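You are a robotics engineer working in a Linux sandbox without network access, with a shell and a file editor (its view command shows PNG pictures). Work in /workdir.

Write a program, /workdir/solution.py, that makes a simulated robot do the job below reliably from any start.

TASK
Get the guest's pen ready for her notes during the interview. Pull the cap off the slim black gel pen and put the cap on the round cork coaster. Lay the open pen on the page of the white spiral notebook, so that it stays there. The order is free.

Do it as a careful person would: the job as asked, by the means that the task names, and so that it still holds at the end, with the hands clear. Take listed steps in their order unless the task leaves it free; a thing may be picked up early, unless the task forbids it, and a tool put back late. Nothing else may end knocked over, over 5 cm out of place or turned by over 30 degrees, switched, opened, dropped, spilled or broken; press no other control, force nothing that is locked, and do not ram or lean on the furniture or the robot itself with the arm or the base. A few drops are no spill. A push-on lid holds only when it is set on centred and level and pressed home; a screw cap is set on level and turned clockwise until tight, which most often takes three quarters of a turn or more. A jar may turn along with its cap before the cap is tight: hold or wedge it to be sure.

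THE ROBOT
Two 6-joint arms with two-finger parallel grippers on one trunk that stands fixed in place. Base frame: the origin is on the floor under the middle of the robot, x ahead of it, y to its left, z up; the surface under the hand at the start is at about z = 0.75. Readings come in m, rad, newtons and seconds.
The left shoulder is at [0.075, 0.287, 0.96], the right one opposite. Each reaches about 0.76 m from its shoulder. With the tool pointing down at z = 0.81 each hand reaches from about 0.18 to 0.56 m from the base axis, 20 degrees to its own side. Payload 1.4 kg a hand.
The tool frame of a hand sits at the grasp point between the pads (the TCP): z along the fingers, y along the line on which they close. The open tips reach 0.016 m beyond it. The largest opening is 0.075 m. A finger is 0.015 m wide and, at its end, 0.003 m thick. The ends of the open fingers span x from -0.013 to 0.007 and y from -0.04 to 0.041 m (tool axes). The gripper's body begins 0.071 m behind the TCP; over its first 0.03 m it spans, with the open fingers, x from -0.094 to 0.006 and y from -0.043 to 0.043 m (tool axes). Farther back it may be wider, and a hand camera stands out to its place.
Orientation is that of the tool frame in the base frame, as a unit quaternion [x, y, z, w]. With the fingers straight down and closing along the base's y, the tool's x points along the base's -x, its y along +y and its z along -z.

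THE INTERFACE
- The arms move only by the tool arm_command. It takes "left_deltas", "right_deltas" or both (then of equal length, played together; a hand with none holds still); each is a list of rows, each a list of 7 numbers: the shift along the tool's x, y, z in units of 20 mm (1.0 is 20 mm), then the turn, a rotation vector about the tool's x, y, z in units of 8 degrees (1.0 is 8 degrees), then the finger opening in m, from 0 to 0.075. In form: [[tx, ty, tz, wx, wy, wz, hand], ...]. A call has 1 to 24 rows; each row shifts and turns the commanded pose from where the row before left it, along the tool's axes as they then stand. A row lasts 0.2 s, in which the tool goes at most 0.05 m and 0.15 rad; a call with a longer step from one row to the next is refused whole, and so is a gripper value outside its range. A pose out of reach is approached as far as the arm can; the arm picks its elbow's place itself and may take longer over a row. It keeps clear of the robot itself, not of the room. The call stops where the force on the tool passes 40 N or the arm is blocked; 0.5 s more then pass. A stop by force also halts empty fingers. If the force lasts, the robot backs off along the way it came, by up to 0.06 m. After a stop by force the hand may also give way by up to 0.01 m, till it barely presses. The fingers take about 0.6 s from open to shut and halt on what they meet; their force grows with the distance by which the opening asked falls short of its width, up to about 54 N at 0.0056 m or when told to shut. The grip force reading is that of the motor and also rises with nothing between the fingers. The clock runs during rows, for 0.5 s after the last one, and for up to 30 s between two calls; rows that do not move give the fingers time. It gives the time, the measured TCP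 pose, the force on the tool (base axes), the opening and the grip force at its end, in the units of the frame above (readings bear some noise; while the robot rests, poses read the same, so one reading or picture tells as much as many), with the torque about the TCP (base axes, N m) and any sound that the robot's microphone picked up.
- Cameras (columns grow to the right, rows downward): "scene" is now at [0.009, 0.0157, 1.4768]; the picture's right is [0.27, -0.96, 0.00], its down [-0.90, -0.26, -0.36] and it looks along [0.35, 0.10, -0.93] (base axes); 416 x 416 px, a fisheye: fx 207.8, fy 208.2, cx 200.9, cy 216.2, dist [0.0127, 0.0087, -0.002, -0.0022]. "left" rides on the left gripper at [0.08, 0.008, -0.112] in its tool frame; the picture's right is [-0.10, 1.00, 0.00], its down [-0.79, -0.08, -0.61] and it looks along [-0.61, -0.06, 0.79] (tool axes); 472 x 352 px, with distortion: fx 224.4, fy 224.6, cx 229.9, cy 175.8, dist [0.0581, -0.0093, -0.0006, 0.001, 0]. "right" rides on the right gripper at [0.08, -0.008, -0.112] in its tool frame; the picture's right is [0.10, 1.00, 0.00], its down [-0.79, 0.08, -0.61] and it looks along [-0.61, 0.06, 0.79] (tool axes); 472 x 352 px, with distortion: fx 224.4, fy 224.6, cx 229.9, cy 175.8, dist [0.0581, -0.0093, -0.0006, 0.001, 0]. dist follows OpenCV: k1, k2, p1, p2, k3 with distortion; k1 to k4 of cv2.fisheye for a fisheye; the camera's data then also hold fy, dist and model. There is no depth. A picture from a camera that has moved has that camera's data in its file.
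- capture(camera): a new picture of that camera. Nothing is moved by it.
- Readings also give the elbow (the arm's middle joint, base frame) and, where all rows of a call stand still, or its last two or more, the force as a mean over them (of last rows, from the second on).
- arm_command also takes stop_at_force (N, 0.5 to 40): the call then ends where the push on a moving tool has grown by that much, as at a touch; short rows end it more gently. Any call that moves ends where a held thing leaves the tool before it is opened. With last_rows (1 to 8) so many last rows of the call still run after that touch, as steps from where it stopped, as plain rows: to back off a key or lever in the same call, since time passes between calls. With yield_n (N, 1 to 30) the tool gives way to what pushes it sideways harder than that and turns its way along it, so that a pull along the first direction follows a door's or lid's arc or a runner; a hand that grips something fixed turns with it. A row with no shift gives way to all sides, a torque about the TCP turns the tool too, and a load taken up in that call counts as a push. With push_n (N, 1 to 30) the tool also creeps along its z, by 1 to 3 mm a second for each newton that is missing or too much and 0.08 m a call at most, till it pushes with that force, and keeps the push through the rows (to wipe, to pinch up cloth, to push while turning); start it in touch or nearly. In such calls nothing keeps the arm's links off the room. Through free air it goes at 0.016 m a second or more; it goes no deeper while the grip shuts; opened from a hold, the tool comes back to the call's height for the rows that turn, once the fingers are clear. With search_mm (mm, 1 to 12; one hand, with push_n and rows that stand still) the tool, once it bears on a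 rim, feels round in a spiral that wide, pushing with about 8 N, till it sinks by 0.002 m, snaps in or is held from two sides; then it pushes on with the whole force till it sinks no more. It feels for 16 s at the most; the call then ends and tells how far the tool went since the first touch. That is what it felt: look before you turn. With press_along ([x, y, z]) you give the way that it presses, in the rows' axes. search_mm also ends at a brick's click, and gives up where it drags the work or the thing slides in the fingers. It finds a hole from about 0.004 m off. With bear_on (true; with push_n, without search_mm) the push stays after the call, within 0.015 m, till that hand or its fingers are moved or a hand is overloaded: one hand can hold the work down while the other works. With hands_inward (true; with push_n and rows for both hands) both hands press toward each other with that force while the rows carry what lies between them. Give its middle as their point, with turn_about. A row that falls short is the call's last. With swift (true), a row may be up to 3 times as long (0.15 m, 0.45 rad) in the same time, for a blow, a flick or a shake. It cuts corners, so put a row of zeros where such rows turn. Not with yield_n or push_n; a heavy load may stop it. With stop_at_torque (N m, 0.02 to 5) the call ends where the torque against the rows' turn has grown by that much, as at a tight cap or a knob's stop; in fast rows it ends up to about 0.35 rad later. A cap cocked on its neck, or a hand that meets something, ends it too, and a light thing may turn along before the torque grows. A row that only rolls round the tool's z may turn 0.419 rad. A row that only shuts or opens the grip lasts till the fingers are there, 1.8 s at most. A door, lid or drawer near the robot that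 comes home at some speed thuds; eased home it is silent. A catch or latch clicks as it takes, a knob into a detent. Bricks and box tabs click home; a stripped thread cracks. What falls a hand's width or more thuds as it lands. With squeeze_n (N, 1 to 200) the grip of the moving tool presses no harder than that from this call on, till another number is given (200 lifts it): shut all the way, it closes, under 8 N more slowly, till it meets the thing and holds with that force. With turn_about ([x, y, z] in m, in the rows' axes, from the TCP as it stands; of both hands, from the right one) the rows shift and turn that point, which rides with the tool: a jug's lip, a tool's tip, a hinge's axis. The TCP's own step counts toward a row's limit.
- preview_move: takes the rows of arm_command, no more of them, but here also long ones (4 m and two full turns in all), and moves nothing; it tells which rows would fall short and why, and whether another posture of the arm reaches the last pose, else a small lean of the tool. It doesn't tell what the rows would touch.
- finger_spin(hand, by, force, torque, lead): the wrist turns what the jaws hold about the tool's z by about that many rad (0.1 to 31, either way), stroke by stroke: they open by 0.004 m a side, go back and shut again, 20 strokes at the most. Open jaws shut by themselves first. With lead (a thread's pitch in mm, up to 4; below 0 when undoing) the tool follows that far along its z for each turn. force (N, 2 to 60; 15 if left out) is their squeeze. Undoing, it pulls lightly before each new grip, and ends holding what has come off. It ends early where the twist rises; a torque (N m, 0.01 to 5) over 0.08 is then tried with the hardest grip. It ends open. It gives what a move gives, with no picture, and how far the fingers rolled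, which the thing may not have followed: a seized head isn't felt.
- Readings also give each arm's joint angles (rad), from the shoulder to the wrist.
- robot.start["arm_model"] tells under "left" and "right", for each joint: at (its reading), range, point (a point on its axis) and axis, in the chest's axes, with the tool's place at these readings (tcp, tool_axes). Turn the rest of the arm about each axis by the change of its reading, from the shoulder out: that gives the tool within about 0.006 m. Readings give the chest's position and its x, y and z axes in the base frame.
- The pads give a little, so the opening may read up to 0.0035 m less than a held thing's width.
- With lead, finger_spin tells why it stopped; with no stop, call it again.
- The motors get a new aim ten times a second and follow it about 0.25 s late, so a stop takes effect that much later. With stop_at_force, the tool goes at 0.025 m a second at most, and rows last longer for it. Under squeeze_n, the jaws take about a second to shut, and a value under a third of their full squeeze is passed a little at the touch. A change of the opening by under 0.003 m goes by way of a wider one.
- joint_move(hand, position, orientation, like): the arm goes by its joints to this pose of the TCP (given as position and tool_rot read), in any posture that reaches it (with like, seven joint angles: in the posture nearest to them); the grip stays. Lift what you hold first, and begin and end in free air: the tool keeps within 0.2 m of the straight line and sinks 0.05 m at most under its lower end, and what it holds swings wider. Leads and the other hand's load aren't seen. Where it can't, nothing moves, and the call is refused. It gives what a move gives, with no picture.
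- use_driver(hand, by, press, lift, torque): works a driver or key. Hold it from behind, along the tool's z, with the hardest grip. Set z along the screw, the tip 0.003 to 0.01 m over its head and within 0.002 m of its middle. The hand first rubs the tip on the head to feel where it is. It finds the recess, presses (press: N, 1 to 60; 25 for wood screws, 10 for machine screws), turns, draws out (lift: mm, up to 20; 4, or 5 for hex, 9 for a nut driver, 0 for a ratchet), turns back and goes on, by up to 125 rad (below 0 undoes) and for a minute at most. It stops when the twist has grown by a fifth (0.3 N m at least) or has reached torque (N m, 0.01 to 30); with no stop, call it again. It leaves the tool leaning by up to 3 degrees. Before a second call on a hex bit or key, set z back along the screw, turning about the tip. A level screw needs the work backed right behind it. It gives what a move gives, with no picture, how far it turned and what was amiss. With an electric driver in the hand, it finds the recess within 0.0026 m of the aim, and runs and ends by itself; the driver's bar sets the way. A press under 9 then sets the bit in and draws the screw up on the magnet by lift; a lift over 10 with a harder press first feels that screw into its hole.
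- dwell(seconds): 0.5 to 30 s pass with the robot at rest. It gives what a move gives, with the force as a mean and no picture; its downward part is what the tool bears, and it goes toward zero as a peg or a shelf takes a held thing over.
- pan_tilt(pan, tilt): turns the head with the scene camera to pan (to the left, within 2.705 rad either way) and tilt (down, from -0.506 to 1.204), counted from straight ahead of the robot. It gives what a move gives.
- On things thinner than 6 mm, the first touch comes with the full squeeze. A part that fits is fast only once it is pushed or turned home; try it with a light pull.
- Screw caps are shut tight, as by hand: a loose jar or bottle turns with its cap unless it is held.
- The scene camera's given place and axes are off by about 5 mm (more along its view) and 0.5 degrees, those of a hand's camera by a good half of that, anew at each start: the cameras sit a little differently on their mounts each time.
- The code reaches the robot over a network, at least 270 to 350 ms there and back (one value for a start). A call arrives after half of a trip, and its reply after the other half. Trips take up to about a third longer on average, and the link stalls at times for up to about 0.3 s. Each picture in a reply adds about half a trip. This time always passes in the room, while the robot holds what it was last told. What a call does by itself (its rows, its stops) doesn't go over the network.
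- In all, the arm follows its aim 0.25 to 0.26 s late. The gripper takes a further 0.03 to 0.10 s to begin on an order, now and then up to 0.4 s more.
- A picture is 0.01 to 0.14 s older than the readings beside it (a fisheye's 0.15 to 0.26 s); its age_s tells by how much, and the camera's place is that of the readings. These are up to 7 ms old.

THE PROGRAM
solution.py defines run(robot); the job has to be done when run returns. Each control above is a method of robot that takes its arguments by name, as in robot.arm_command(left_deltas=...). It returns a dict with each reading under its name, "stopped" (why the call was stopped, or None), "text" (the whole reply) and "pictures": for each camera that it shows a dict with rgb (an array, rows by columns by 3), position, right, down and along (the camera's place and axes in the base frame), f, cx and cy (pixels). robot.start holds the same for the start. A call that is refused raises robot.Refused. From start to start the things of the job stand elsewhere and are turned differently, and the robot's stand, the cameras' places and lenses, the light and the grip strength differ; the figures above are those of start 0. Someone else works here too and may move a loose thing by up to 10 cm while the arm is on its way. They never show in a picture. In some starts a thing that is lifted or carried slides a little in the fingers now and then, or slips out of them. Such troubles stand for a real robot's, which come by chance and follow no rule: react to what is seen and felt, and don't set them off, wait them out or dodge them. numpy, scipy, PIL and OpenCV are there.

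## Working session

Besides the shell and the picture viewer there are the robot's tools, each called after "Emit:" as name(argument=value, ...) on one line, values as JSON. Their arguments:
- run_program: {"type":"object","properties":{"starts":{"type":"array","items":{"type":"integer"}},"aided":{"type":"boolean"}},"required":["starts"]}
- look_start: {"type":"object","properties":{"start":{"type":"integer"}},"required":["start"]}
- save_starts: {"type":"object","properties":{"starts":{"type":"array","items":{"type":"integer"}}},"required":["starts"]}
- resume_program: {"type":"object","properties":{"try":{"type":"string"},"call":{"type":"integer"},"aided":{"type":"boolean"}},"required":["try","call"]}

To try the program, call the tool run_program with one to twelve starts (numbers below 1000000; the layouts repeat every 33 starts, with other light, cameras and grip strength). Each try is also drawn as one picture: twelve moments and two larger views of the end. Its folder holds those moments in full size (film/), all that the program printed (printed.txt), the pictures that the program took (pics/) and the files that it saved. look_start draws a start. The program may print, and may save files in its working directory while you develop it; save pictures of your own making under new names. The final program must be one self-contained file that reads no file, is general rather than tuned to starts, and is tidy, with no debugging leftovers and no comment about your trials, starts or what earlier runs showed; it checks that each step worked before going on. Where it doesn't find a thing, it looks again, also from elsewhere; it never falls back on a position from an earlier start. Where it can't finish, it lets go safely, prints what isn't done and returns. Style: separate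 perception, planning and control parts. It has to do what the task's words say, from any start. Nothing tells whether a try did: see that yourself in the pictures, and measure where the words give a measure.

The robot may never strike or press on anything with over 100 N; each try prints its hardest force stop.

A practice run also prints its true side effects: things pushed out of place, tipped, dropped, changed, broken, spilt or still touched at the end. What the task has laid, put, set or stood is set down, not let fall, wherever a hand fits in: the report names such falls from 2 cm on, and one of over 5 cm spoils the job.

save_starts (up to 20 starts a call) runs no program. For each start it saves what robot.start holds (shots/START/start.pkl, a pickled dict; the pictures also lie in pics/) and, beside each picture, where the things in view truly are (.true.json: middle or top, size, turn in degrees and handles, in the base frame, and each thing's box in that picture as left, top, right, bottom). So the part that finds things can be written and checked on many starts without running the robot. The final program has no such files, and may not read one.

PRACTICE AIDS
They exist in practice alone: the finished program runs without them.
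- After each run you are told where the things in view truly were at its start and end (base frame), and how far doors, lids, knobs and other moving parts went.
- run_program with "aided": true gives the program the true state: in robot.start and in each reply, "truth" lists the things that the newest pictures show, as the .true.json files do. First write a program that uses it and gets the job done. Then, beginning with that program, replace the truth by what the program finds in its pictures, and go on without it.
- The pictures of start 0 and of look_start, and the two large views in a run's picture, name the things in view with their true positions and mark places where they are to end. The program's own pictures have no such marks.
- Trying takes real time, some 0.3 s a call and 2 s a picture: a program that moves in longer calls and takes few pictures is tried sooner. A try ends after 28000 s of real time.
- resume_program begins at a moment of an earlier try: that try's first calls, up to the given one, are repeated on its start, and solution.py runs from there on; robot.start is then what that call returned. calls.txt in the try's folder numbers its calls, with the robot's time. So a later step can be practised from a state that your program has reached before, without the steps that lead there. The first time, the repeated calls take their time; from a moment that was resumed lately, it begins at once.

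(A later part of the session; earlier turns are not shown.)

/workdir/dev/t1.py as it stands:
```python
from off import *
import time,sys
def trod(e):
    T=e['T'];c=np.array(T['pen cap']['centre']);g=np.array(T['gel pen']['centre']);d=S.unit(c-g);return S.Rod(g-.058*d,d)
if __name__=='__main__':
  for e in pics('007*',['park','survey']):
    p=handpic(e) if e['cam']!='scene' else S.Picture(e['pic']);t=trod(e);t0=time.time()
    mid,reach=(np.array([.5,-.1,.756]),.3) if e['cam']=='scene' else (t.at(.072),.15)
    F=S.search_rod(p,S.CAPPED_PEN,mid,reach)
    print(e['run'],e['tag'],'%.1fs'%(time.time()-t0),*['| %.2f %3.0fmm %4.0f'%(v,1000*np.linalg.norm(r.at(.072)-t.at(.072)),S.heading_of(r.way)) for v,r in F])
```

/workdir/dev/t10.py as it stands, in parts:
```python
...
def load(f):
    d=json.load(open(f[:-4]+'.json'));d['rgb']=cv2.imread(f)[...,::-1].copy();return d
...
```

```bash
cd /workdir; cat src/b_tab.py src/c_plan.py
```

```text
def table_view(picture, middle, half, step):
    """The picture laid flat on a level square: points, colours without cast, and what is in view."""
    points = grid_points(middle, way_of(0), way_of(90), half, half, step)
    logs = np.log(picture.rgb + 8.0)
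    usable = (picture.rgb.min(axis=2) > 20) & (picture.rgb.max(axis=2) < 250)
    cast = np.median((logs - logs.mean(axis=2, keepdims=True))[usable], axis=0) if usable.any() else 0
    colours, seen = picture.sample(cv2.GaussianBlur(logs - cast, (0, 0), 0.6), points)
    return points, colours, seen


def best_overlap(matches, seen, inside, surround):
    """Where an outline covers the most matching cells and the fewest others: (share, cell)."""
    good, bad = (matches & seen).astype(np.float32), (~matches & seen).astype(np.float32)
    inside, surround = inside.astype(np.float32), surround.astype(np.float32)
    score = (cv2.filter2D(good, -1, inside - surround, borderType=cv2.BORDER_CONSTANT)
             - cv2.filter2D(bad, -1, inside, borderType=cv2.BORDER_CONSTANT)) / inside.sum()
    cell = np.unravel_index(cv2.GaussianBlur(score, (0, 0), 2).argmax(), score.shape)
    return score[cell], cell


def cork_cells(colours):
    red, green, blue = np.moveaxis(cv2.blur(colours, (3, 3)), -1, 0)
    warmth = red - blue
    return (warmth > 0.25) & (red - green > 0.15 * warmth) & (red - green < 0.7 * warmth)


def find_coaster(picture, near, reach, least_share):
    """The cork-coloured disc within reach of a point, or None if less than a share of it shows."""
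    step = 0.002
    points, colours, seen = table_view(picture, at_height(near, COASTER_Z), reach + COASTER_RADIUS, step)
    margin = Disc(np.zeros(3), COASTER_RADIUS).margin(grid_points(0, way_of(0), way_of(90), 0.07, 0.07, step))
    share, cell = best_overlap(cork_cells(colours), seen, margin > 0, (margin < 0) & (margin > -0.02))
    return Disc(points[cell], COASTER_RADIUS) if share > least_share else None


def find_page(picture, near, reach, least_share):
    """The white rectangle of the page within reach of a point, or None if less than a share of it shows."""
    step = 0.004
    points, colours, seen = table_view(picture, at_height(near, PAGE_Z), reach + PAGE_HALF[0], step)
    if not seen.any():
        return None
    whiteness = np.exp(colours.min(axis=2))
    dark, bright = np.percentile(whiteness[seen], (30, 98))
    white = whiteness > dark + 0.65 * (bright - dark)
    offsets = grid_points(0, way_of(0), way_of(90), 0.21, 0.21, step)
    fits = []
    for heading in range(-90, 90, 3):
        margin = Page(np.zeros(3), heading).margin(offsets)
        fits.append((*best_overlap(white, seen, margin > 0, (margin < 0) & (margin > -0.025)), heading))
    share, cell, heading = max(fits)
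    return Page(points[cell], heading) if share > least_share else None


def bears_something(picture, place):
    """Whether something dark lies on the coaster or the page, well inside its rim."""
    points, colours, seen = table_view(picture, place.middle, 0.18, 0.002)
    tone = cv2.blur(colours[..., 0], (3, 3))[seen & (place.margin(points) > 0.014)]
    return tone.size > 0 and tone.min() < np.median(tone) - 0.35


# ======================================================================================
# Planning
# ======================================================================================

class Arm:
    """The kinematics of one arm, for many postures at once."""

    ELBOW = 2

    def __init__(self, start, side):
        model = start['arm_model'][side]
        chest, axes = np.array(start['chest position']), np.array(start['chest axes'])
        self.used = [i for i, axis in enumerate(model['axis']) if any(axis)]
        self.rest = np.array(model['at'])[self.used]
        self.limits = np.array(model['range'])[self.used].T
        self.pivots = np.array(model['point'])[self.used] @ axes + chest
        self.spins = unit(np.array(model['axis'])[self.used] @ axes)
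        self.tool = Pose(np.array(model['tcp']) @ axes + chest, (np.array(model['tool_axes']) @ axes).T)
        self.foot = at_height(self.pivots[0], 0.0)
        self.inward = -np.sign(self.foot[1])

    def forward(self, joints):
        """Tool places, tool axes, joint pivots and joint axes for rows of joint angles."""
        turn, shift = np.tile(np.eye(3), (len(joints), 1, 1)), np.zeros(3)
        pivots, spins = [], []
        for pivot, spin, angles in zip(self.pivots, self.spins, (joints - self.rest).T):
            pivots.append(turn @ pivot + shift)
            spins.append(turn @ spin)
            turn = turn @ Rotation.from_rotvec(np.outer(angles, spin)).as_matrix()
            shift = pivots[-1] - turn @ pivot
        return turn @ self.tool.place + shift, turn @ self.tool.axes, np.stack(pivots, 1), np.stack(spins, 1)

    def inverse(self, places, axes, start):
        """Joint angles for tool poses, by damped least squares from a start, and which are met."""
        joints = np.tile(start, (len(places), 1))
        for _ in range(25):
            now_places, now_axes, pivots, spins = self.forward(joints)
            turns = Rotation.from_matrix(axes @ now_axes.transpose(0, 2, 1)).as_rotvec()
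            error = np.hstack([places - now_places, 0.2 * turns])
            met = np.linalg.norm(error, axis=1) < 1e-4
            if met.all():
                break
            rates = np.concatenate([np.cross(spins, now_places[:, None] - pivots), 0.2 * spins], axis=2)
            step = (rates @ np.linalg.solve(rates.transpose(0, 2, 1) @ rates + 1e-4 * np.eye(6), error[..., None]))
            step = step[..., 0] / np.maximum(1, np.abs(step).max(axis=1) / 0.4)
            joints = np.clip(joints + step, *self.limits)
        return joints, met

    def reaches(self, places, axes, bend=0.68):
        """Which poses the arm takes clear of its joint stops and with the elbow bent enough to be steady."""
        joints, met = self.inverse(np.asarray(places), np.asarray(axes), self.rest)
        free = np.minimum(joints - self.limits[0], self.limits[1] - joints).min(axis=1)
        return met & (free > 0.08) & (joints[:, self.ELBOW] > bend)

    def bodies(self, joints, gap):
        """Convex sets of points that cover the arm and its hand."""
        place, axes, pivots, _ = (value[0] for value in self.forward(joints[None]))
        bones = np.vstack([pivots[1:], place - 0.1 * axes[:, 2]])
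        ball = 0.048 * unit(np.delete(corners(*[(-1, 0, 1)] * 3), 13, axis=0))
        links = [point + ball for a, b in zip(bones, bones[1:]) for point in np.linspace(a, b, 8)]
        return links + [place + part @ axes.T for part in hand_parts(gap)]


def hand_axes(way, pitch, roll=0.0):
    """Tool axes with the jaws astride a direction; pitch points the fingers along it, roll leans them about it."""
    top = square_to(way, UP)
    lean = Rotation.from_euler('XY', [roll, -pitch], degrees=True).as_matrix()
    return np.column_stack([way, np.cross(top, way), top]) @ lean @ np.diag([-1.0, 1.0, -1.0])


def body_clearance(axes):
    """How far the rail and the camera stay above the grip point, if the hand is tilted more than it reads."""
    body = np.vstack(hand_parts(0.0)[2:]) - GRIP_POINT
    return (body @ axes[2] - 0.13 * np.linalg.norm(body, axis=1)).min()


def pose_with(point, axes, in_tool=GRIP_POINT):
    """The tool pose that has a point at given tool coordinates."""
    return Pose(point - axes @ in_tool, axes)


def first_reachable(arm, poses, headroom=0.0):
    """The index of the first pose that the arm reaches, also by the headroom higher up, or None."""
    for begin in range(0, len(poses), 150):
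        places, axes = (np.array(column) for column in zip(*poses[begin:begin + 150]))
        good = arm.reaches(places, axes)
        if headroom and good.any():
            good &= arm.reaches(places + headroom * UP, axes)
        if good.any():
            return begin + int(good.argmax())
    return None


def plan_high(arm, bearing, radius):
    """A pose above everything on the table, at a bearing from straight ahead towards the other arm."""
    way = way_of(arm.inward * bearing)
    poses = [Pose(arm.foot + radius * way + 1.03 * UP, hand_axes(way, pitch)) for pitch in range(4, 40, 2)]
    return poses[first_reachable(arm, poses) or 0]


def plan_view(arm, point, way, distance):
    """A pose from which the hand's camera looks along a rod that lies round a point, or None."""
    outward = heading_of(point - arm.foot)
    turn = (heading_of(way) - outward + 180) % 360 - 180
    turn -= 180 * np.sign(turn) * (abs(turn) > 100)
    options = sorted((pitch + 0.4 * abs(turn) * share + 0.7 * roll + 600 * back, pitch, roll, share, back)
                     for pitch in range(8, 38, 4) for roll in (0, 10, 20)
                     for share in (0, 0.5, 1) for back in (0, 0.03, 0.06, 0.1))
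    poses = []
    for _, pitch, roll, share, back in options:
        facing = way_of(outward + turn * (1 - share))
        axes = hand_axes(facing, pitch, -np.sign(turn) * roll)
        poses.append(pose_with(point - back * facing, axes, np.array([-0.003, 0.0, distance])))
    index = first_reachable(arm, poses)
    return None if index is None else poses[index]


def plan_pick(arm, rod, station, either_way):
    """How to lean the hand to take a lying rod at a station, as (turn, pitch, roll), or None."""
    outward = square_to(UP, rod.at(station) - arm.foot)
    options = sorted((abs(pitch - 16) + 2 * max(0, pitch - 25) + roll ** 2 / 10 + abs(skew)
                      - 15 * way_of(heading_of(rod.way) + flip) @ outward, (flip + skew, pitch, roll))
                     for flip in ((0, 180) if either_way else (0,)) for skew in (0, 12, -12)
                     for pitch in range(-11, 38, 3) for roll in (0, 7, -7, 14, -14, 20, -20)
                     if body_clearance(hand_axes(way_of(0), pitch, roll)) > 0.004)
    for spare in (0.018, 0.0):
        poses = [pick_pose(rod, station, lean).shifted(spare * outward) for _, lean in options]
        index = first_reachable(arm, poses, 0.03)
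        if index is not None:
            return options[index][1]
    return None


def pick_pose(rod, station, lean):
    turn, pitch, roll = lean
    return pose_with(rod.at(station), hand_axes(way_of(heading_of(rod.way) + turn), pitch, roll))


def plan_nudge(page, shape, rod, station):
    """A line along the notebook's edge from a free spot past the rod's end, or None if the station is clear of it."""
    rod = rod.laid(station, TABLE_Z)
    if not -0.04 < page.margin(rod.at(station)) < 0.02:
        return None
    outward = min((way_of(page.heading + turn) for turn in (0, 90, 180, 270)),
                  key=lambda way: page.margin(rod.at(middle_of(shape)) + 0.01 * way))
    along = square_to(outward, rod.way)
    spots = rod.at(ends_of(shape)) + np.outer((-0.025, 0.025), along) + 0.016 * outward
    return Rod(max(spots, key=page.margin), along)


def plan_lay(arm, load, shape, place):
    """The pose that lays a held rod, given in tool axes, well inside a place: (cost, pose) or None.

    The hand stays upright, and the rod level and handy for both arms, as far as the reach allows.
    """
    spots = grid_points(place.middle, way_of(0), way_of(90), 0.13, 0.13, 0.01).reshape(-1, 3)
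    spots = spots[place.margin(spots) > 0.018]
    fingers = np.vstack(hand_parts(0.015)[:2])
    middle = load.at(middle_of(shape))
    outward = heading_of(place.middle - arm.foot)
    off_centre = np.linalg.norm(spots - place.middle, axis=1) / place.margin(place.middle)
    clearance, lean = (-0.008, 45) if shape == CAP else (0.002, 24)
    options = []
    for facing, pitch, roll in itertools.product([WORK_HEADING, *(outward + np.arange(-80, 81, 20))],
                                                 range(-12, 49, 4), np.linspace(-lean, lean, 7)):
        axes = hand_axes(way_of(facing), pitch, roll)
        ends = (load.at(ends_of(shape)) - middle) @ axes.T
        rise = max(ROD_RADIUS - ends[:, 2].min(), -((fingers - middle) @ axes[2]).min())
        if rise > 0.021 or body_clearance(axes) < clearance:
            continue
        margin = place.margin(spots[:, None] + ends).min(axis=1)
        places = spots + rise * UP - axes @ middle
        aligned = (axes @ load.way) @ way_of(WORK_HEADING)
        turn = np.arccos(np.clip(aligned if shape == CAPPED_PEN else abs(aligned), -1, 1))
        costs = (2 * off_centre + 3 * np.exp(-margin / 0.015) + 80 * rise + 2 * abs(load.way @ axes[2])
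                 + 0.6 * turn + (roll / 30) ** 2)
        wrists = np.linalg.norm((places - 0.24 * axes[:, 2] - arm.foot)[:, :2], axis=1)
        keep = (margin > 0.004) & (wrists < 0.54)
        options += [(cost, Pose(point, axes)) for cost, point in zip(costs[keep], places[keep])]
    options.sort(key=lambda option: option[0])
    index = first_reachable(arm, [pose for _, pose in options], 0.03)
    return None if index is None else options[index]


def barrel_pose(pen, pitch):
    """The left hand's pose round the rubber grip of a pen that the right hand holds up."""
    return pose_with(pen.at(PEN_GRIP), hand_axes(pen.way, pitch, -45))


def barrel_view(pen, distance):
    """The left hand's pose for a nearly square look at a pen that the right hand holds up."""
    return pose_with(pen.at(0.06), hand_axes(pen.way, 10, -45), np.array([0.03 - 0.35 * distance, 0.0, distance]))


def plan_barrel_pitch(left, page):
    """The angle between the left hand and the pen that later lets it lay the pen level on the page."""
    pen = Rod(np.zeros(3), way_of(0))
    options = [(np.inf, 28)]
    for pitch in (20, 24, 28, 32):
        load = barrel_pose(pen, pitch).to_tool(pen)
        plan = plan_lay(left, load, OPEN_PEN, page)
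        if plan:
            options.append((plan[0] + pitch / 30, pitch))
    return min(options)[1]


def plan_meeting(left, right, load, lay, barrel_pitch):
    """The right hand's pose that holds the pen up for the left, over where it lay if it can, or None."""
    pitch = np.degrees(np.arcsin(load.way[2]))
    options = sorted((np.hypot(dx, dy) + abs(heading - heading_of(lay.way)) / 600, dx, dy, heading)
                     for dx in np.arange(-0.2, 0.11, 0.02) for dy in np.arange(-0.1, 0.21, 0.02)
                     for heading in (-30, -20, -10, 0))
    for _, dx, dy, heading in options:
        way = way_of(heading)
        cap = at_height(lay.at(PEN_GRIP) + (dx, dy, 0), CARRY_Z) + (CAP_GRIP - PEN_GRIP) * way
        hold = pose_with(cap, hand_axes(way, pitch, 45), load.at(CAP_GRIP))
        pen = hold.to_base(load)
        if (left.reaches(*zip(barrel_pose(pen, barrel_pitch), barrel_view(pen, 0.055)), bend=0.85).all()
                and right.reaches(*zip(hold, hold.shifted(0.05 * way)), bend=0.8).all()):
            return hold
    return None
```

```bash
cd /workdir; cat src/d_ctl.py
```

```text
# ======================================================================================
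# Control
# ======================================================================================

class Setback(Exception):
    """A step did not work; it may when it is tried again."""


class Stuck(Exception):
    """A part of the job cannot be done."""


def between(start, end, shares):
    """Places and axes at these shares of the straight way from one pose to another."""
    turn = Rotation.from_matrix(start.axes.T @ end.axes).as_rotvec()
    return (start.place + np.outer(shares, end.place - start.place),
            start.axes @ Rotation.from_rotvec(np.outer(shares, turn)).as_matrix())


class Body:
    """The robot, its newest readings and its two hands."""

    def __init__(self, robot):
        self.robot = robot
        self.reading = robot.start
        self.heard_pop = False
        self.left, self.right = Hand(self, 'left'), Hand(self, 'right')

    def call(self, control, **arguments):
        """Use one of the robot's controls; tells why it was stopped, if it was."""
        try:
            self.reading = getattr(self.robot, control)(**arguments)
        except self.robot.Refused as refusal:
            raise Setback(f'the robot refused: {refusal}') from refusal
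        self.heard_pop |= any('heard' in line and 'pop' in line for line in self.reading['text'].splitlines())
        return self.reading['stopped']

    def capture(self, camera):
        return Picture(self.robot.capture(camera=camera)['pictures'][camera])

    def look(self):
        picture = self.capture('scene')
        for hand in (self.left, self.right):
            for points in hand.arm.bodies(hand.joints, hand.gap):
                picture.hide(points)
        return picture


class Hand:
    """One arm with its gripper and camera.

    What it holds has the shape `thing` and the axis `load`, in tool axes.
    """

    FRICTION = np.array([0.0035, 0.012, 0.009, 0.005, 0.006, 0.006])
    EMPTY_GAP = 0.005

    def __init__(self, body, side):
        self.body, self.side = body, side
        self.arm = Arm(body.reading, side)
        self.aim = self.came_from = self.pose
        self.opening = min(self.gap, 0.075)
        self.sag = np.zeros(6)
        self.thing = self.load = self.last_eye = None

    @property
    def other(self):
        return self.body.left if self is self.body.right else self.body.right

    @property
    def pose(self):
        reading = self.body.reading
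        return Pose(np.array(reading[self.side + '_position']),
                    Rotation.from_quat(reading[self.side + '_tool_rot']).as_matrix())

    @property
    def joints(self):
        return np.array(self.body.reading[self.side + '_joint angles'])[self.arm.used]

    @property
    def gap(self):
        return self.body.reading[self.side + '_finger_gap']

    @property
    def tip_height(self):
        return self.pose.place[2] + (np.vstack(hand_parts(self.gap)[:2]) @ self.pose.axes[2]).min()

    @property
    def lost_load(self):
        return self.thing is not None and self.gap < self.EMPTY_GAP

    def trail(self):
        """Where a lost load may have fallen: rods along the hand's last move, from its end backwards."""
        count = 1 + round(np.linalg.norm(self.pose.place - self.came_from.place) / 0.1)
        poses = zip(*between(self.pose, self.came_from, np.linspace(0, 1, count)))
        return [Pose(*pose).to_base(self.load) for pose in poses]

    def look(self):
        picture, pose = self.body.capture(self.side), self.pose
        for part in hand_parts(self.gap)[:3]:
            picture.hide(pose.place + part @ pose.axes.T)
        self.last_eye = picture.place
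        return picture

    def play(self, aim, shares):
        """Take the commanded pose to a new aim, one row for each share of the way."""
        places, axes = between(self.aim, aim, np.r_[0, shares])
        shifts = np.einsum('ni,nij->nj', np.diff(places, axis=0), axes[:-1])
        turns = Rotation.from_matrix(axes[:-1].transpose(0, 2, 1) @ axes[1:]).as_rotvec(degrees=True)
        rows = np.column_stack([shifts / 0.02, turns / 8, np.full(len(shifts), self.opening)])
        self.came_from, self.other.came_from = self.pose, self.other.pose
        stopped = self.body.call('arm_command', **{self.side + '_deltas': rows.tolist()})
        self.aim = self.pose if stopped else aim
        for hand in (self, self.other):
            if hand.lost_load:
                raise Setback(f'the {hand.side} hand lost its hold')
        if stopped:
            raise Setback(f'the {self.side} arm was stopped: {stopped}')

    def move(self, target):
        """Ease straight to a pose, aiming past it by what the joints' friction and sag hold back."""
        path, _ = self.arm.inverse(*between(self.pose, target, np.linspace(0, 1, 6)), self.joints)
        sense = np.zeros(6)
        for step in np.diff(path, axis=0):
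            sense = np.clip(sense + step / 0.0015, -1, 1)
        places, axes, _, _ = self.arm.forward(path[-1:] + self.sag + self.FRICTION * sense)
        aim = Pose(places[0], axes[0])
        length = max(np.linalg.norm(aim.place - self.aim.place),
                     0.3 * Rotation.from_matrix(self.aim.axes.T @ aim.axes).magnitude())
        if length > 0.5:
            self.move(Pose(*(value[0] for value in between(self.pose, target, [0.5]))))
            return self.move(target)
        rows = int(np.clip(np.ceil(max(length / 0.019, np.sqrt(length / 0.001))), 3, 23))
        self.play(aim, np.r_[(1 - np.cos(np.linspace(0, np.pi, rows + 1)[1:])) / 2, 1])
        reached, _ = self.arm.inverse(self.pose.place[None], self.pose.axes[None], self.joints)
        self.sag += 0.25 * np.clip(path[-1] - reached[0], -0.01, 0.01) * (np.abs(sense) > 0.99)

    def touch_down(self, height, press):
        """Sink in short steps till the hand stops following, which is expected at about this height.

        Friction alone holds the hand back by up to 13 mm. The aim is left below it by the press.
        """
        step = 0.004
        heights = [self.pose.place[2]]
        while heights[-1] > height - 0.03:
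            self.play(self.aim.shifted(-step * UP), [1, 1])
            heights.append(self.pose.place[2])
            lag = heights[-1] - self.aim.place[2]
            stalled = len(heights) > 2 and heights[-3] - heights[-1] < 0.5 * step
            if lag > (0.0155 if stalled else 0.024):
                self.play(self.aim.shifted((lag - press) * UP), [0.5, 1])
                return
        raise Setback(f'the {self.side} hand met nothing where the surface should be')

    def open_to(self, opening, rows=3):
        self.opening = opening
        self.play(self.aim, np.ones(rows))

    def grip(self, thing, load):
        """Shut on a rod, given in tool axes, and check that something as thin is held."""
        self.open_to(0.0, rows=4)
        if not self.EMPTY_GAP < self.gap < 0.018:
            self.open_to(0.035)
            raise Setback(f'the {self.side} hand missed its grip')
        self.thing, self.load = thing, load

    def release(self):
        """Let go gently: the barely open fingers keep the rod from rolling off before they part."""
        self.thing = self.load = None
        self.open_to(self.gap + 0.005, rows=6)
        self.open_to(0.03, rows=4)

    def back_off(self):
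        """Draw back along the fingers, if the hand is down among the things."""
        pose = self.pose
        if self.thing is None and self.opening < 0.03:
            self.open_to(0.03)
        if pose.place[2] < CARRY_Z + 0.05:
            self.move(pose.shifted(0.015 * UP - 0.055 * pose.axes[:, 2]))

    def bearing(self, point):
        return self.arm.inward * heading_of(point - self.arm.foot)

    def go_high(self, bearing, radius=0.3):
        """Rise clear of everything, then swing to a bearing."""
        self.back_off()
        place = self.pose.place
        if place[2] < 1.01:
            radius_now = np.linalg.norm((place - self.arm.foot)[:2])
            self.move(plan_high(self.arm, self.bearing(place), min(radius_now, 0.4)))
        self.move(plan_high(self.arm, bearing, radius))

    def park(self):
        """If the hand is empty, take it out of the other hand's way and of the scene camera's view."""
        if self.thing is None and (self.bearing(self.pose.place) > -35 or self.pose.place[2] < 1.01):
            self.go_high(-40)

    def travel(self, target):
        """Go to a pose over the table, by way of a high one unless it is near."""
        if np.linalg.norm(target.place - self.pose.place) > 0.25:
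            self.go_high(self.bearing(target.place), 0.34)
        self.move(target)
```

```bash
cd /workdir; cat src/e_job.py
```

```text
# ======================================================================================
# The job
# ======================================================================================

class Job:
    """The steps of the job. Each checks its outcome and is taken up again after a setback."""

    TRIES = 12
    # The merit that a sighting needs: by itself, to be worth a closer look, and where the rod is expected.
    SURE, LIKELY, EXPECTED = 0.56, 0.47, 0.38
    GOALS = {CAP: 'put the cap on the coaster', OPEN_PEN: 'lay the open pen on the page'}

    def __init__(self, robot):
        self.body = Body(robot)
        self.left, self.right = self.hands = self.body.left, self.body.right
        self.capped = True
        self.places = {}
        self.bench = None
        self.trails = {}
        self.laid = set()
        self.done = set()
        self.given_up = set()
        # The loose cap's open end gives no hold and may pass for the closed one: each try takes it elsewhere.
        self.cap_stations = itertools.cycle((0.128, 0.132, 0.116))

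    # ----- Looking -----

    def survey(self):
        """With both arms aside, find the page and the coaster; the head turns on if one is not in view."""
        self.right.park()
        self.left.park()
        for pan, tilt in ((-0.2, 1.0), (0.3, 0.85), (-0.7, 0.85), (0.0, 1.2)):
            self.body.call('pan_tilt', pan=pan, tilt=tilt)
            self.body.call('dwell', seconds=1.0)
            picture, middle = self.body.look(), 0.55 * way_of(np.degrees(pan) / 2)
            page, coaster = find_page(picture, middle, 0.38, 0.5), find_coaster(picture, middle, 0.5, 0.4)
            if page and coaster:
                self.places = {OPEN_PEN: page, CAP: coaster}
                return picture
        raise Stuck('the notebook or the coaster is not to be seen')

    def lying(self, shape, rod):
        """The rod brought down onto whatever is below it."""
        middle = rod.at(middle_of(shape))
        floor = max([TABLE_Z] + [place.middle[2] for place in self.places.values() if place.margin(middle) > 0])
        return rod.laid(middle_of(shape), floor)

    def spot(self, hand, shape, guess, reach, spread, **options):
        """Look for a rod with a hand's camera. The pen's rubber grip must not pass for the cap."""
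        picture = hand.look()
        if shape == CAP and OPEN_PEN in self.trails:
            rubber = self.lying(OPEN_PEN, self.trails[OPEN_PEN][0]).at(ends_of([RUBBER]))
            picture.hide(np.vstack([end + corners((-0.025, 0.025), (-0.025, 0.025), (0,)) for end in rubber]))
        return find_rod(picture, shape, guess, reach, spread, **options)

    def inspect(self, hand, shape, guess, expected=False):
        """Look round a guess from close above; what shows off to a side is looked at again squarely."""
        station = middle_of(shape)
        for reach in (0.12, 0.05):
            guess = self.lying(shape, guess)
            view = plan_view(hand.arm, guess.at(station), guess.way, 0.095 if shape == CAP else 0.125)
            if view is None:
                return None
            hand.back_off()
            hand.opening = 0.075
            hand.travel(view)
            rod, merit = self.spot(hand, shape, guess, reach, 40 if expected else 180)
            if (merit > (self.EXPECTED if expected else self.SURE)
                    and np.linalg.norm(rod.at(station) - guess.at(station)) < 0.04):
                self.trails[shape] = [rod]
                return rod
            if merit < self.LIKELY:
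                return None
            guess, expected = rod, False
        return None

    def guesses(self, hand, shape):
        """Where a rod may lie: on its trail, round that, then what shows from high up all over the table."""
        trail = self.trails.get(shape, [])
        yield from trail
        for last in trail[:1]:
            for heading in (180, 90, 0, -90):
                yield Rod(last.origin + 0.07 * way_of(heading), last.way)
        for bearing, radius in ((20, 0.33), (25, 0.42), (15, 0.22), (55, 0.3), (-15, 0.3)):
            hand.opening = 0.075
            hand.go_high(bearing, radius)
            way = way_of(hand.arm.inward * bearing)
            ahead = Rod(hand.arm.foot + (radius + 0.17 - middle_of(shape)) * way, way).laid(0, TABLE_Z)
            rod, merit = self.spot(hand, shape, ahead, 0.2, 180, doubts=(0.02, 0.06))
            if merit > (self.SURE if shape == CAP else self.LIKELY):
                yield rod

    def search(self, first_hand, shape):
        """Find a lying rod. Gives the hand that is over it, and the rod."""
        for hand in (first_hand, first_hand.other):
            if hand.thing is None:
                hand.other.park()
                for guess in self.guesses(hand, shape):
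                    rod = self.inspect(hand, shape, guess)
                    if rod:
                        return hand, rod
        raise Stuck('the cap is not to be found' if shape == CAP else 'the pen is not to be found')

    def follow(self, hand, shape, rod):
        """See a lying rod again as the hand closes in."""
        rod, merit = self.spot(hand, shape, rod, 0.02, 12, doubts=(0.004, 0.04))
        if merit < self.EXPECTED:
            raise Setback('it no longer lies where it was seen')
        return rod

    def place_now(self, hand, place):
        """Where the coaster or the page is seen while the hand is over it, or None."""
        if place is self.bench:
            return place
        if isinstance(place, Page):
            return find_page(self.body.look(), place.middle, 0.16, 0.2)
        return (find_coaster(hand.look(), place.middle, 0.13, 0.3)
                or find_coaster(self.body.look(), place.middle, 0.15, 0.2))

    def lies_in_place(self, hand, shape):
        """Whether the cap or the open pen, just let go, is seen within the rim of its place."""
        rod = self.inspect(hand, shape, self.trails[shape][0], expected=True)
        if rod is None:
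            hand, rod = self.search(hand, shape)
        place = self.places[shape]
        if shape == CAP:
            place = self.place_now(hand, place) or place
        return place.margin(rod.at(ends_of(shape))).min() > -0.003

    # ----- Handling -----

    def pick(self, hand, shape, rod, station, lean):
        """Close in on a lying rod by eye, grip it with the fingertips on the surface and lift it."""
        hand.opening = 0.04
        grasp = pick_pose(rod, station, lean)
        hand.move(grasp.shifted(0.05 * UP + 0.025 * square_to(UP, grasp.axes[:, 0])))
        rod = self.follow(hand, shape, rod)
        drift = np.zeros(3)
        for _ in range(3):
            for height in (0.03, 0.015):
                grasp = pick_pose(rod, station, lean).shifted(-drift)
                hand.move(grasp.shifted(height * UP))
                rod = self.follow(hand, shape, rod) if shape != CAP or height > 0.02 else rod
            hand.touch_down(grasp.place[2], press=0.012)
            drift = (drift + at_height(hand.pose.place - grasp.place, 0.0)) / 2
            # The cap is hard to see between the fingers, but the felt height sharpens its last sighting.
            if shape == CAP:
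                rod = rod.seen_on(hand.tip_height, station, hand.last_eye)
            seen = hand.pose.to_tool(rod if shape == CAP else self.follow(hand, shape, rod))
            off = seen.at(station) - GRIP_POINT
            if abs(off[1]) < 0.012 and abs(off @ seen.way) < (0.012 if shape == OPEN_PEN else 0.006):
                break
        else:
            raise Setback('the fingers keep coming down beside the grip')
        self.laid.discard(shape)
        hand.opening = 0.02
        hand.play(hand.aim.shifted(-0.012 * abs(grasp.axes[2, 1]) * UP), [0.5, 1, 1])
        way = square_to(np.array([0.0, 1.0, 0.0]), seen.way)
        try:
            hand.grip(shape, Rod(GRIP_POINT + (off @ way - station) * way, way))
        except Setback:
            self.free_from_edge(hand, shape, rod, station)
            raise
        hand.move(Pose(at_height(hand.pose.place, CARRY_Z + 0.006), grasp.axes))

    def free_from_edge(self, hand, shape, rod, station):
        """If a rod has rolled against the notebook, ease that a little away by parting the fingers beside it."""
        line = plan_nudge(self.places[OPEN_PEN], shape, rod, station)
        lean = line and plan_pick(hand.arm, line, 0, either_way=True)
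        if lean:
            target = pick_pose(line, 0, lean)
            hand.back_off()
            hand.opening = 0.0
            hand.move(target.shifted(0.03 * UP))
            hand.touch_down(target.place[2], press=0.0)
            for opening in (0.025, 0.05, 0.068):
                hand.open_to(opening)

    def hover(self, hand, place):
        """Carry the held rod over a place. Gives the pose that would lay it there, or None if there is none."""
        plan = plan_lay(hand.arm, hand.load, hand.thing, place)
        if plan is None:
            return None
        hand.move(plan[1].shifted(0.03 * UP))
        return plan[1]

    def lay(self, hand, place):
        """Set the held rod down on a place, after a look at where that is now. False if it is out of reach."""
        shape = hand.thing
        for _ in range(5):
            target = self.hover(hand, place)
            now = self.place_now(hand, place)
            if now is None:
                hand.move(hand.pose.shifted(0.01 * UP - 0.09 * way_of(WORK_HEADING)))
                now = self.place_now(hand, place)
                if now is None:
                    raise Setback('the place to lay it on is not to be seen')
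            elif np.linalg.norm(now.middle - place.middle) < 0.28 * place.margin(place.middle):
                break
            place = self.places[shape] = now
        else:
            raise Setback('the place to lay it on keeps moving')
        if target is None:
            return False
        hand.move(target.shifted(0.016 * UP))
        hand.touch_down(target.place[2], press=0.003)
        self.trails[shape] = [hand.pose.to_base(hand.load)]
        self.laid.add(shape)
        hand.release()
        hand.back_off()
        return True

    def hold_up(self, barrel_pitch):
        """Bring the capped pen to where the hands meet, level even if it has turned in the fingers."""
        right = self.right
        for _ in range(2):
            meeting = plan_meeting(self.left.arm, right.arm, right.load, self.trails[CAPPED_PEN][0], barrel_pitch)
            if meeting is None:
                raise Stuck('the hands cannot meet at the pen')
            right.move(meeting)
            pen = right.pose.to_base(right.load)
            rod, merit = self.spot(right, CAPPED_PEN, pen, 0.015, 8, lying=False, doubts=(0.01, 0.15))
            if merit < self.SURE or rod.way @ pen.way > np.cos(np.radians(6)):
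                return
            right.load = right.pose.to_tool(rod)

    def take_barrel(self, pitch):
        """Guide the left hand by its camera round the pen that the right hand holds up, and grip."""
        left = self.left
        pen = self.right.pose.to_base(self.right.load)
        left.opening = 0.05
        for distance, reach, doubts in ((0.09, 0.045, (0.02, 0.15)), (0.055, 0.02, (0.006, 0.05))):
            left.travel(barrel_view(pen, distance))
            pen, merit = self.spot(left, CAPPED_PEN, pen, reach, 20, lying=False, doubts=doubts)
            if merit < self.LIKELY:
                raise Setback('the left hand does not see the held pen')
        for back in (0.035, 0.018):
            grasp = barrel_pose(pen, pitch)
            left.move(grasp.shifted(-back * grasp.axes[:, 2]))
            pen, merit = track_pen(left.look(), pen)
            if merit < self.EXPECTED:
                raise Setback('the held pen is not between the left fingers')
        grasp = barrel_pose(pen, pitch)
        left.move(grasp)
        left.grip(CAPPED_PEN, grasp.to_tool(pen))

    # ----- Steps -----

    def fetch_by_cap(self):
        """Get the capped pen's cap into the right hand, first laying the pen where that is possible."""
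        for _ in range(3):
            finder, rod = self.search(self.right, CAPPED_PEN)
            near_end = min(rod.at(ends_of(CAPPED_PEN)), key=np.linalg.norm)
            self.bench = self.bench or Disc(at_height(near_end, TABLE_Z), 0.12)
            for hand, station in ((self.right, CAP_GRIP), (self.right, BARREL.start), (self.left, BARREL.start)):
                lean = plan_pick(hand.arm, rod, station, either_way=station != CAP_GRIP)
                if lean:
                    break
            else:
                raise Stuck('the pen lies out of reach')
            self.pick(hand, CAPPED_PEN, self.hand_over_view(finder, hand, CAPPED_PEN, rod), station, lean)
            if station == CAP_GRIP:
                return
            self.set_aside(hand)
        raise Stuck('the pen cannot be laid so that its cap is within reach')

    def hand_over_view(self, finder, hand, shape, rod):
        """The rod as seen by the hand that is to take it, if the other one found it."""
        if hand is not finder:
            finder.park()
            rod = self.inspect(hand, shape, rod, expected=True)
        if rod is None:
            raise Setback(f'the {hand.side} hand does not see what it is to take')
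        return rod

    def set_aside(self, hand):
        """Free a hand: what it holds stays in the other hand, or goes onto the table where the pen lay."""
        if hand.thing is not None and hand.thing == hand.other.thing:
            hand.release()
        elif hand.thing is not None:
            hand.other.park()
            below = Disc(at_height(hand.pose.place, TABLE_Z), self.bench.radius)
            if not self.lay(hand, self.bench):
                self.bench = below
                self.lay(hand, below)

    def uncap(self):
        """Lift the pen by its cap, take its barrel with the other hand and pull the two apart."""
        left, right = self.left, self.right
        if not self.capped:
            return
        self.set_aside(left)
        left.park()
        if right.thing is not None and np.linalg.norm(right.load.at(CAP_GRIP) - GRIP_POINT) > 0.02:
            self.set_aside(right)
        if right.thing is None:
            self.fetch_by_cap()
        pitch = plan_barrel_pitch(left.arm, self.places[OPEN_PEN])
        self.hold_up(pitch)
        self.take_barrel(pitch)
        span = np.linalg.norm(right.pose.place - left.pose.place)
        right.move(right.pose.shifted(0.055 * right.pose.to_base(right.load).way))
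        if not self.body.heard_pop and np.linalg.norm(right.pose.place - left.pose.place) < span + 0.045:
            raise Setback('the cap did not come off')
        self.note_uncapped()

    def note_uncapped(self):
        self.capped = False
        for hand, part in ((self.left, OPEN_PEN), (self.right, CAP)):
            if hand.thing is not None:
                hand.thing = part

    def make_room(self):
        """Part the hands: the right goes aside and the left waits over the page."""
        left, right = self.left, self.right
        right.park()
        if right.thing is not None and np.linalg.norm(right.pose.place - left.pose.place) < 0.16:
            right.move(right.pose.shifted(0.07 * way_of(-100)))
        left.park()
        if left.thing is not None and self.hover(left, self.places[OPEN_PEN]) is None:
            left.back_off()

    def fetch(self, first_hand, shape):
        """Pick up the lying cap or open pen, with a hand that also reaches its place if there is one."""
        finder, rod = self.search(first_hand, shape)
        station = next(self.cap_stations) if shape == CAP else PEN_GRIP
        usual = pick_pose(rod, station, (0, 28, 0)).to_tool(rod)
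        able = [hand for hand in self.hands if plan_lay(hand.arm, usual, shape, self.places[shape])]
        if not able:
            raise Stuck('the place is out of reach')
        for hand in sorted((finder, finder.other), key=lambda hand: hand not in able):
            lean = plan_pick(hand.arm, rod, station, either_way=True)
            if lean:
                return self.pick(hand, shape, self.hand_over_view(finder, hand, shape, rod), station, lean)
        raise Stuck('it lies out of reach')

    def deliver(self, shape):
        """Lay the cap or the open pen on its place and see it lie there."""
        hand = self.right if shape == CAP else self.left
        for _ in range(4):
            hand = hand.other if hand.other.thing == shape else hand
            hand.other.park()
            if hand.thing == shape and not self.lay(hand, self.places[shape]):
                self.set_aside(hand)
            if shape in self.laid and self.lies_in_place(hand, shape):
                return
            self.fetch(hand, shape)
        raise Stuck('it does not stay in its place')

    def deliver_both(self):
        """What is in a hand goes first. A part that cannot be done does not hold up the other."""
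        held = [hand.thing for hand in (self.right, self.left) if hand.thing is not None]
        for shape in held + [OPEN_PEN, CAP]:
            if shape not in self.done | self.given_up:
                try:
                    self.deliver(shape)
                    self.done.add(shape)
                except Stuck as reason:
                    print(f'Cannot {self.GOALS[shape]}: {reason}.')
                    self.given_up.add(shape)
            for hand in self.hands:
                if hand.thing == shape:
                    self.set_aside(hand)

    def clear_hands(self):
        for hand in self.hands:
            self.set_aside(hand)
            hand.park()

    def take_stock(self):
        """Note whether the cap has been heard to come off, and where a hand has lost what it held."""
        if self.capped and self.body.heard_pop:
            self.note_uncapped()
        for hand in self.hands:
            if hand.lost_load:
                self.trails[hand.thing] = hand.trail()
                hand.thing = hand.load = None

    def persist(self, step):
        for _ in range(self.TRIES):
            self.take_stock()
            try:
                return step()
            except Setback as setback:
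                print(f'Setback: {setback}.')
        raise Stuck('too many tries failed')

    def do(self):
        for step in (self.survey, self.uncap, self.make_room):
            self.persist(step)
        for _ in range(3):
            self.persist(self.deliver_both)
            picture = self.persist(self.survey)
            self.done = {shape for shape in self.done if bears_something(picture, self.places[shape])}
            if self.done | self.given_up == set(self.GOALS):
                return

    def undone(self):
        steps = ['pull the cap off the pen'] if self.capped else []
        return steps + [goal for shape, goal in self.GOALS.items() if shape not in self.done]


def run(robot):
    job = Job(robot)
    try:
        job.do()
    except Stuck as reason:
        print(f'Giving up: {reason}.')
    try:
        job.persist(job.clear_hands)
    except Stuck as reason:
        print(f'The hands could not be cleared: {reason}.')
    print('Not done: ' + '; '.join(job.undone()) + '.' if job.undone() else 'Done.')
```

```bash
cd /workdir; cat dev/show.py dev/plain.py | head -150; cat dev/ed.py; ls runs | tail -20; sed -n 95,118p runs/018_start29/calls.txt
```

```text
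from t2 import *
SH=lambda l:tuple(S.Section(**d) for d in l)
def annot(e):
    im=e['pic']['rgb'].copy();p=S.Picture(e['pic']);txt=''
    for n,a,k,v in e.get('found',[]):
        if n=='find_rod': draw(p,S.Rod(**v['rod']),SH(a[0]),im,1);txt+=' %.2f'%v.get('merit',0)
        elif n=='track_pen': draw(p,S.Rod(**v['rod']),S.CAPPED_PEN,im,1);txt+=' %.2f'%v['merit']
        elif n=='bears_something' or v is None: txt+=' '+str(v)
        elif n=='find_coaster': cv2.polylines(im,[np.round(p.project(v['middle']+.05*np.array([S.way_of(t) for t in range(0,360,15)]))).astype(np.int32)],True,(0,255,0))
        elif n=='find_page': cv2.polylines(im,[np.round(p.project(np.array([v['middle']+i*.14*S.way_of(v['heading'])+j*.105*S.way_of(v['heading']+90) for i,j in((1,1),(1,-1),(-1,-1),(-1,1))]))).astype(np.int32)],True,(255,0,0))
    im=cv2.resize(im[120:240,140:300],None,fx=2,fy=2,interpolation=cv2.INTER_CUBIC) if e['cam']=='scene' else im[:240,70:390].copy()
    cv2.putText(im,f"{e['n']} {e['cam'][0]} {e['tag'].split('/')[-1]}{txt}",(3,234),0,.5,(255,255,0),1);return im
if __name__=='__main__':
    a,b=map(int,sys.argv[2].split(':')) if len(sys.argv)>2 else (0,9999)
    P=[e for e in pics(sys.argv[1]) if a<=e['n']<=b and (len(sys.argv)<4 or e['tag'].endswith(tuple(sys.argv[3].split(','))))]
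    save(grid([annot(e) for e in P[:30]],6),'/workdir/m.png');print(len(P))
import sys; sys.path.insert(0,'/workdir/dev')
import harness
def run(robot): harness.go(robot)
def sub(f,a,b,n=1):
    f='/workdir/src/'+f;s=open(f).read();assert s.count(a)==n,(f,a,s.count(a));open(f,'w').write(s.replace(a,b))
def block(f,a,b,new):
    f='/workdir/src/'+f;s=open(f).read();i=s.index(a);j=s.index(b,i+1) if b else len(s);open(f,'w').write(s[:i]+new+s[j:])
016_start35
016_start4
016_start6
016_start7
017_start112
017_start113
017_start114
017_start115
017_start116
017_start117
017_start118
017_start119
017_start120
017_start121
017_start122
017_start123
018_start29
018_start32
018_start33
018_start7
95 225.5 s capture
96 230.6 s arm_command
97 230.9 s capture
98 234.7 s arm_command
99 235.1 s capture
100 237.7 s arm_command
101 238.0 s capture
102 238.8 s capture
103 239.3 s capture
104 241.4 s arm_command
105 241.9 s capture
106 247.9 s arm_command
107 248.3 s capture
108 251.9 s arm_command
109 252.4 s capture
110 255.7 s arm_command
111 256.1 s capture
112 259.5 s arm_command
113 260.0 s capture
114 263.1 s arm_command
115 265.0 s arm_command
116 267.2 s arm_command
117 267.7 s capture
118 272.5 s arm_command
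```

```bash
cd /workdir; cat dev/harness.py dev/t2.py; python - <<'E'
import pickle,numpy as np
L=pickle.load(open('runs/018_start29/log.pkl','rb'))
print(type(L),len(L))
for e in L:
    if e.get('n') in (94,96,98,100,104,106):
        print(e.keys()); print(e.get('text') or e.get('r',{}).get('text'))
E
```

```text
import sys,pickle,traceback,inspect,time,os,json
sys.path.insert(0,'/workdir/dev')
import numpy as np, importlib
import sol as S
importlib.reload(S)
def tag():
    f=sys._getframe();n=[]
    while f:
        if f.f_code.co_filename.endswith('sol.py') and f.f_code.co_name not in ('run','do','persist','call','play','capture','look'): n.append(f.f_code.co_name)
        f=f.f_back
    return '/'.join(n[::-1])
class Rec:
    def __init__(s,robot,fault=None):
        s.robot=robot;s.start=s.r=robot.start;s.log=[];s.T={};s.Refused=robot.Refused;s.upd(s.start);s.n=0;s.fault=fault
    def upd(s,r):
        for t in r.get('truth') or []: s.T[t['name']]=t
    def __getattr__(s,name):
        def f(**kw):
            t=tag()
            if s.fault: kw=s.fault(s,name,kw,t) or kw
            r=getattr(s.robot,name)(**kw);s.upd(r);s.n+=1
            if name=='capture': s.log.append(dict(cam=kw['camera'],pic=r['pictures'][kw['camera']],T=dict(s.T),r=s.r,tag=t,n=s.n,found=[]))
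            elif 'time' in r: s.r=r;s.log.append(dict(r=r,tag=t,T=dict(s.T),n=s.n,kw=kw))
            return r
        return f
def plain(v):
    if hasattr(v,'_asdict'): return {k:plain(x) for k,x in v._asdict().items()}
    if isinstance(v,(tuple,list)): return [plain(x) for x in v]
    return v
def go(robot,fault=None,main=None):
    x=Rec(robot,fault)
    for name in ('find_rod','track_pen','find_coaster','find_page','bears_something'):
        def w(*a,_f=getattr(S,name),_n=name,**k):
            v=_f(*a,**k);[e for e in x.log if 'pic' in e][-1]['found'].append((_n,plain(a[1:]),k,plain(v)));return v
        setattr(S,name,w)
    mv=S.Hand.move
    def move(h,t,*a,**k):
        mv(h,t,*a,**k);x.log[-1]['target']=(h.side,t.place,t.axes,h.sag.copy())
    S.Hand.move=move
    t0=time.process_time()
    try: (main or S.run)(x)
    finally:
        pickle.dump(x.log,open('log.pkl','wb'));print('calls',x.n,'t',round(x.r['time']),'cpu',round(time.process_time()-t0))
from t1 import *
def surf(rod,eye,station,turn):
    across=S.unit(np.cross(rod.way,eye-rod.origin));facing=np.cross(across,rod.way)
    station,turn=np.broadcast_arrays(station,turn);radius=np.interp(station,*S.OUTLINE)[...,None]
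    return rod.at(station)+radius*(np.cos(turn)[...,None]*facing+np.sin(turn)[...,None]*across)
def draw(p,rod,shape,im,k=2,col=(255,0,0)):
    for sec in shape:
        for t in (-np.pi/2,np.pi/2):
            for u in p.project(surf(rod,p.place,np.linspace(sec.start,sec.end,5),t)): cv2.circle(im,tuple(np.round((u+.5)*k-.5).astype(int).tolist()),k//2,col,-1)
        u=p.project(surf(rod,p.place,sec.start,0.));cv2.circle(im,tuple(np.round((u+.5)*k-.5).astype(int).tolist()),1,(0,255,0),-1)
if __name__=='__main__':
  ims=[];last=None
  for e in pics('007*',sys.argv[1].split(',')):
    if e['cam']=='scene' or (e['tag']=='at' and e['cam']=='right'):continue
    p=handpic(e);t=trod(e);t0=time.time();P=pose(e['r'],e['cam'])
    v,f=S.find_rod(p,S.CAPPED_PEN,t,.04,16,e['cam']=='right')
    s=.13 if e['cam']=='right' else .05
    print(('\n'+e['run'][4:]) if e['run']!=last else '','| %.2f %.0f'%v,np.round(1000*(f.at(s)-t.at(s))).astype(int),np.round(np.degrees(f.way-t.way)).astype(int),end='');last=e['run']
    im=cv2.resize(e['pic']['rgb'],None,fx=2,fy=2,interpolation=cv2.INTER_CUBIC);draw(p,f,S.CAPPED_PEN,im);ims.append(im[:360,400:560] if e['cam']=='right' else im[:400,340:540])
  print(time.time()-t0);save(grid(ims,12 if e['cam']=='right' else 9),'/workdir/m.png')
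<class 'list'> 279
dict_keys(['r', 'tag', 'T', 'n', 'kw', 'target'])
time: 225.1
left_position: [0.65, 0.0938, 0.8095]
left_tool_rot: [0.16, 0.937, -0.049, 0.306]
left_wrist_force: [-2.4, 1.1, -0.8]
left_wrist_torque: [-0.05, -0.05, 0.03]
left_finger_gap: 0.0101
left_finger_force: 55.7
left_joint angles: [0.339, 1.22, 0.0, 0.674, 0.618, 1.578, -0.002]
left_elbow: [0.313, 0.211, 1.0509]
right_position: [0.2728, -0.2435, 1.0298]
right_tool_rot: [-0.128, 0.99, 0.005, 0.056]
right_wrist_force: [3.5, 0.1, 0.7]
right_wrist_torque: [0.05, -0.01, 0.03]
right_finger_gap: 0.0749
right_finger_force: 0.0
right_joint angles: [0.262, -0.113, 0.0, 1.721, 1.422, 1.574, 0.005]
right_elbow: [0.0501, -0.3027, 1.2219]
right joints allow a turn about the tool's z of: [2.094, -2.269]
chest position: [0.0, 0.0001, 0.9599]
chest axes: [[1.0, 0.0, 0.0], [0.0, 1.0, 0.0], [0.0, 0.0, 1.0]]
head pan, tilt: [-0.202, 1.002]
dict_keys(['r', 'tag', 'T', 'n', 'kw', 'target'])
time: 230.6
left_position: [0.65, 0.0938, 0.8094]
left_tool_rot: [0.16, 0.938, -0.049, 0.305]
left_wrist_force: [-2.2, 0.9, 0.4]
left_wrist_torque: [-0.01, -0.05, -0.01]
left_finger_gap: 0.0101
left_finger_force: 56.2
left_joint angles: [0.339, 1.22, 0.0, 0.674, 0.62, 1.578, -0.002]
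left_elbow: [0.313, 0.211, 1.0509]
right_position: [0.2311, -0.0553, 1.029]
right_tool_rot: [-0.464, 0.884, 0.024, 0.045]
right_wrist_force: [-1.3, -3.4, -3.0]
right_wrist_torque: [0.02, 0.02, -0.01]
right_finger_gap: 0.0749
right_finger_force: 0.0
right_joint angles: [0.96, 0.195, 0.0, 1.401, 1.442, 1.569, -0.005]
right_elbow: [0.101, -0.241, 1.2189]
right joints allow a turn about the tool's z of: [2.094, -2.094]
chest position: [0.0, 0.0001, 0.9599]
chest axes: [[1.0, 0.0, 0.0], [0.0, 1.0, 0.0], [0.0, 0.0, 1.0]]
head pan, tilt: [-0.202, 1.002]
dict_keys(['r', 'tag', 'T', 'n', 'kw', 'target'])
time: 234.7
left_position: [0.65, 0.0939, 0.8093]
left_tool_rot: [0.16, 0.938, -0.048, 0.305]
left_wrist_force: [-2.4, -0.1, 0.7]
left_wrist_torque: [-0.03, 0.02, 0.01]
left_finger_gap: 0.0101
left_finger_force: 55.9
left_joint angles: [0.339, 1.22, 0.0, 0.674, 0.62, 1.578, -0.002]
left_elbow: [0.313, 0.211, 1.0509]
right_position: [0.2823, 0.0081, 0.9402]
right_tool_rot: [-0.33, 0.942, 0.02, 0.054]
right_wrist_force: [-3.5, -2.7, -1.0]
right_wrist_torque: [-0.01, 0.08, 0.0]
right_finger_gap: 0.0749
right_finger_force: 0.1
right_joint angles: [0.929, 0.487, 0.0, 1.363, 1.182, 1.599, 0.253]
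right_elbow: [0.1461, -0.1851, 1.1931]
right hand out of reach, approached as far as the arm can: row 9 (row 9: the arm would meet the other arm; short by 0.025 m and 0.052 rad)
right joints allow a turn about the tool's z of: [1.745, 0.0]
chest position: [0.0, 0.0001, 0.9599]
chest axes: [[1.0, 0.0, 0.0], [0.0, 1.0, 0.0], [0.0, 0.0, 1.0]]
head pan, tilt: [-0.202, 1.002]
dict_keys(['r', 'tag', 'T', 'n', 'kw', 'target'])
time: 237.7
left_position: [0.65, 0.0939, 0.8092]
left_tool_rot: [0.16, 0.938, -0.048, 0.305]
left_wrist_force: [-1.8, 1.0, 1.0]
left_wrist_torque: [-0.01, 0.0, -0.02]
left_finger_gap: 0.0101
left_finger_force: 56.0
left_joint angles: [0.339, 1.22, 0.0, 0.674, 0.62, 1.578, -0.002]
left_elbow: [0.313, 0.211, 1.0509]
right_position: [0.2821, 0.0082, 0.9403]
right_tool_rot: [-0.334, 0.941, 0.019, 0.054]
right_wrist_force: [-2.8, -2.2, -0.5]
right_wrist_torque: [-0.01, 0.08, -0.02]
right_finger_gap: 0.0749
right_finger_force: 0.1
right_joint angles: [0.93, 0.485, 0.0, 1.363, 1.182, 1.599, 0.246]
right_elbow: [0.1461, -0.1851, 1.1931]
right hand out of reach, approached as far as the arm can: row 5 (row 5: the arm would meet the other arm; short by 0.003 m and 0.052 rad)
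right joints allow a turn about the tool's z of: [1.745, 0.0]
chest position: [0.0, 0.0001, 0.9599]
chest axes: [[1.0, 0.0, 0.0], [0.0, 1.0, 0.0], [0.0, 0.0, 1.0]]
head pan, tilt: [-0.202, 1.002]
dict_keys(['r', 'tag', 'T', 'n', 'kw', 'target'])
time: 241.4
left_position: [0.6499, 0.0939, 0.8091]
left_tool_rot: [0.16, 0.938, -0.048, 0.305]
left_wrist_force: [-2.4, -0.3, 0.2]
left_wrist_torque: [-0.04, 0.0, 0.01]
left_finger_gap: 0.0101
left_finger_force: 56.1
left_joint angles: [0.339, 1.22, 0.0, 0.674, 0.62, 1.578, -0.002]
left_elbow: [0.313, 0.211, 1.0509]
right_position: [0.2822, 0.0083, 0.9403]
right_tool_rot: [-0.334, 0.941, 0.019, 0.054]
right_wrist_force: [-2.4, -3.0, -1.1]
right_wrist_torque: [0.0, 0.06, -0.04]
right_finger_gap: 0.0749
right_finger_force: 0.1
right_joint angles: [0.93, 0.485, 0.0, 1.361, 1.182, 1.599, 0.246]
right_elbow: [0.1461, -0.1851, 1.1931]
right joints allow a turn about the tool's z of: [1.745, 0.0]
chest position: [0.0, 0.0001, 0.9599]
chest axes: [[1.0, 0.0, 0.0], [0.0, 1.0, 0.0], [0.0, 0.0, 1.0]]
head pan, tilt: [-0.202, 1.002]
dict_keys(['r', 'tag', 'T', 'n', 'kw', 'target'])
time: 247.9
left_position: [0.6499, 0.094, 0.809]
left_tool_rot: [0.16, 0.938, -0.048, 0.305]
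left_wrist_force: [-1.6, 0.7, 0.7]
left_wrist_torque: [-0.06, -0.04, 0.03]
left_finger_gap: 0.0101
left_finger_force: 56.4
left_joint angles: [0.339, 1.222, 0.0, 0.674, 0.62, 1.578, -0.002]
left_elbow: [0.313, 0.211, 1.0509]
right_position: [0.2973, -0.0443, 0.9346]
right_tool_rot: [0.332, 0.941, -0.037, 0.057]
right_wrist_force: [2.9, 3.5, 0.5]
right_wrist_torque: [-0.02, -0.01, 0.05]
right_finger_gap: 0.0749
right_finger_force: 0.1
right_joint angles: [0.763, 0.335, 0.0, 1.597, 1.223, 1.705, 1.443]
right_elbow: [0.1369, -0.2261, 1.2093]
right joints allow a turn about the tool's z of: [0.524, -3.665]
chest position: [0.0, 0.0001, 0.9599]
chest axes: [[1.0, 0.0, 0.0], [0.0, 1.0, 0.0], [0.0, 0.0, 1.0]]
head pan, tilt: [-0.202, 1.002]
```

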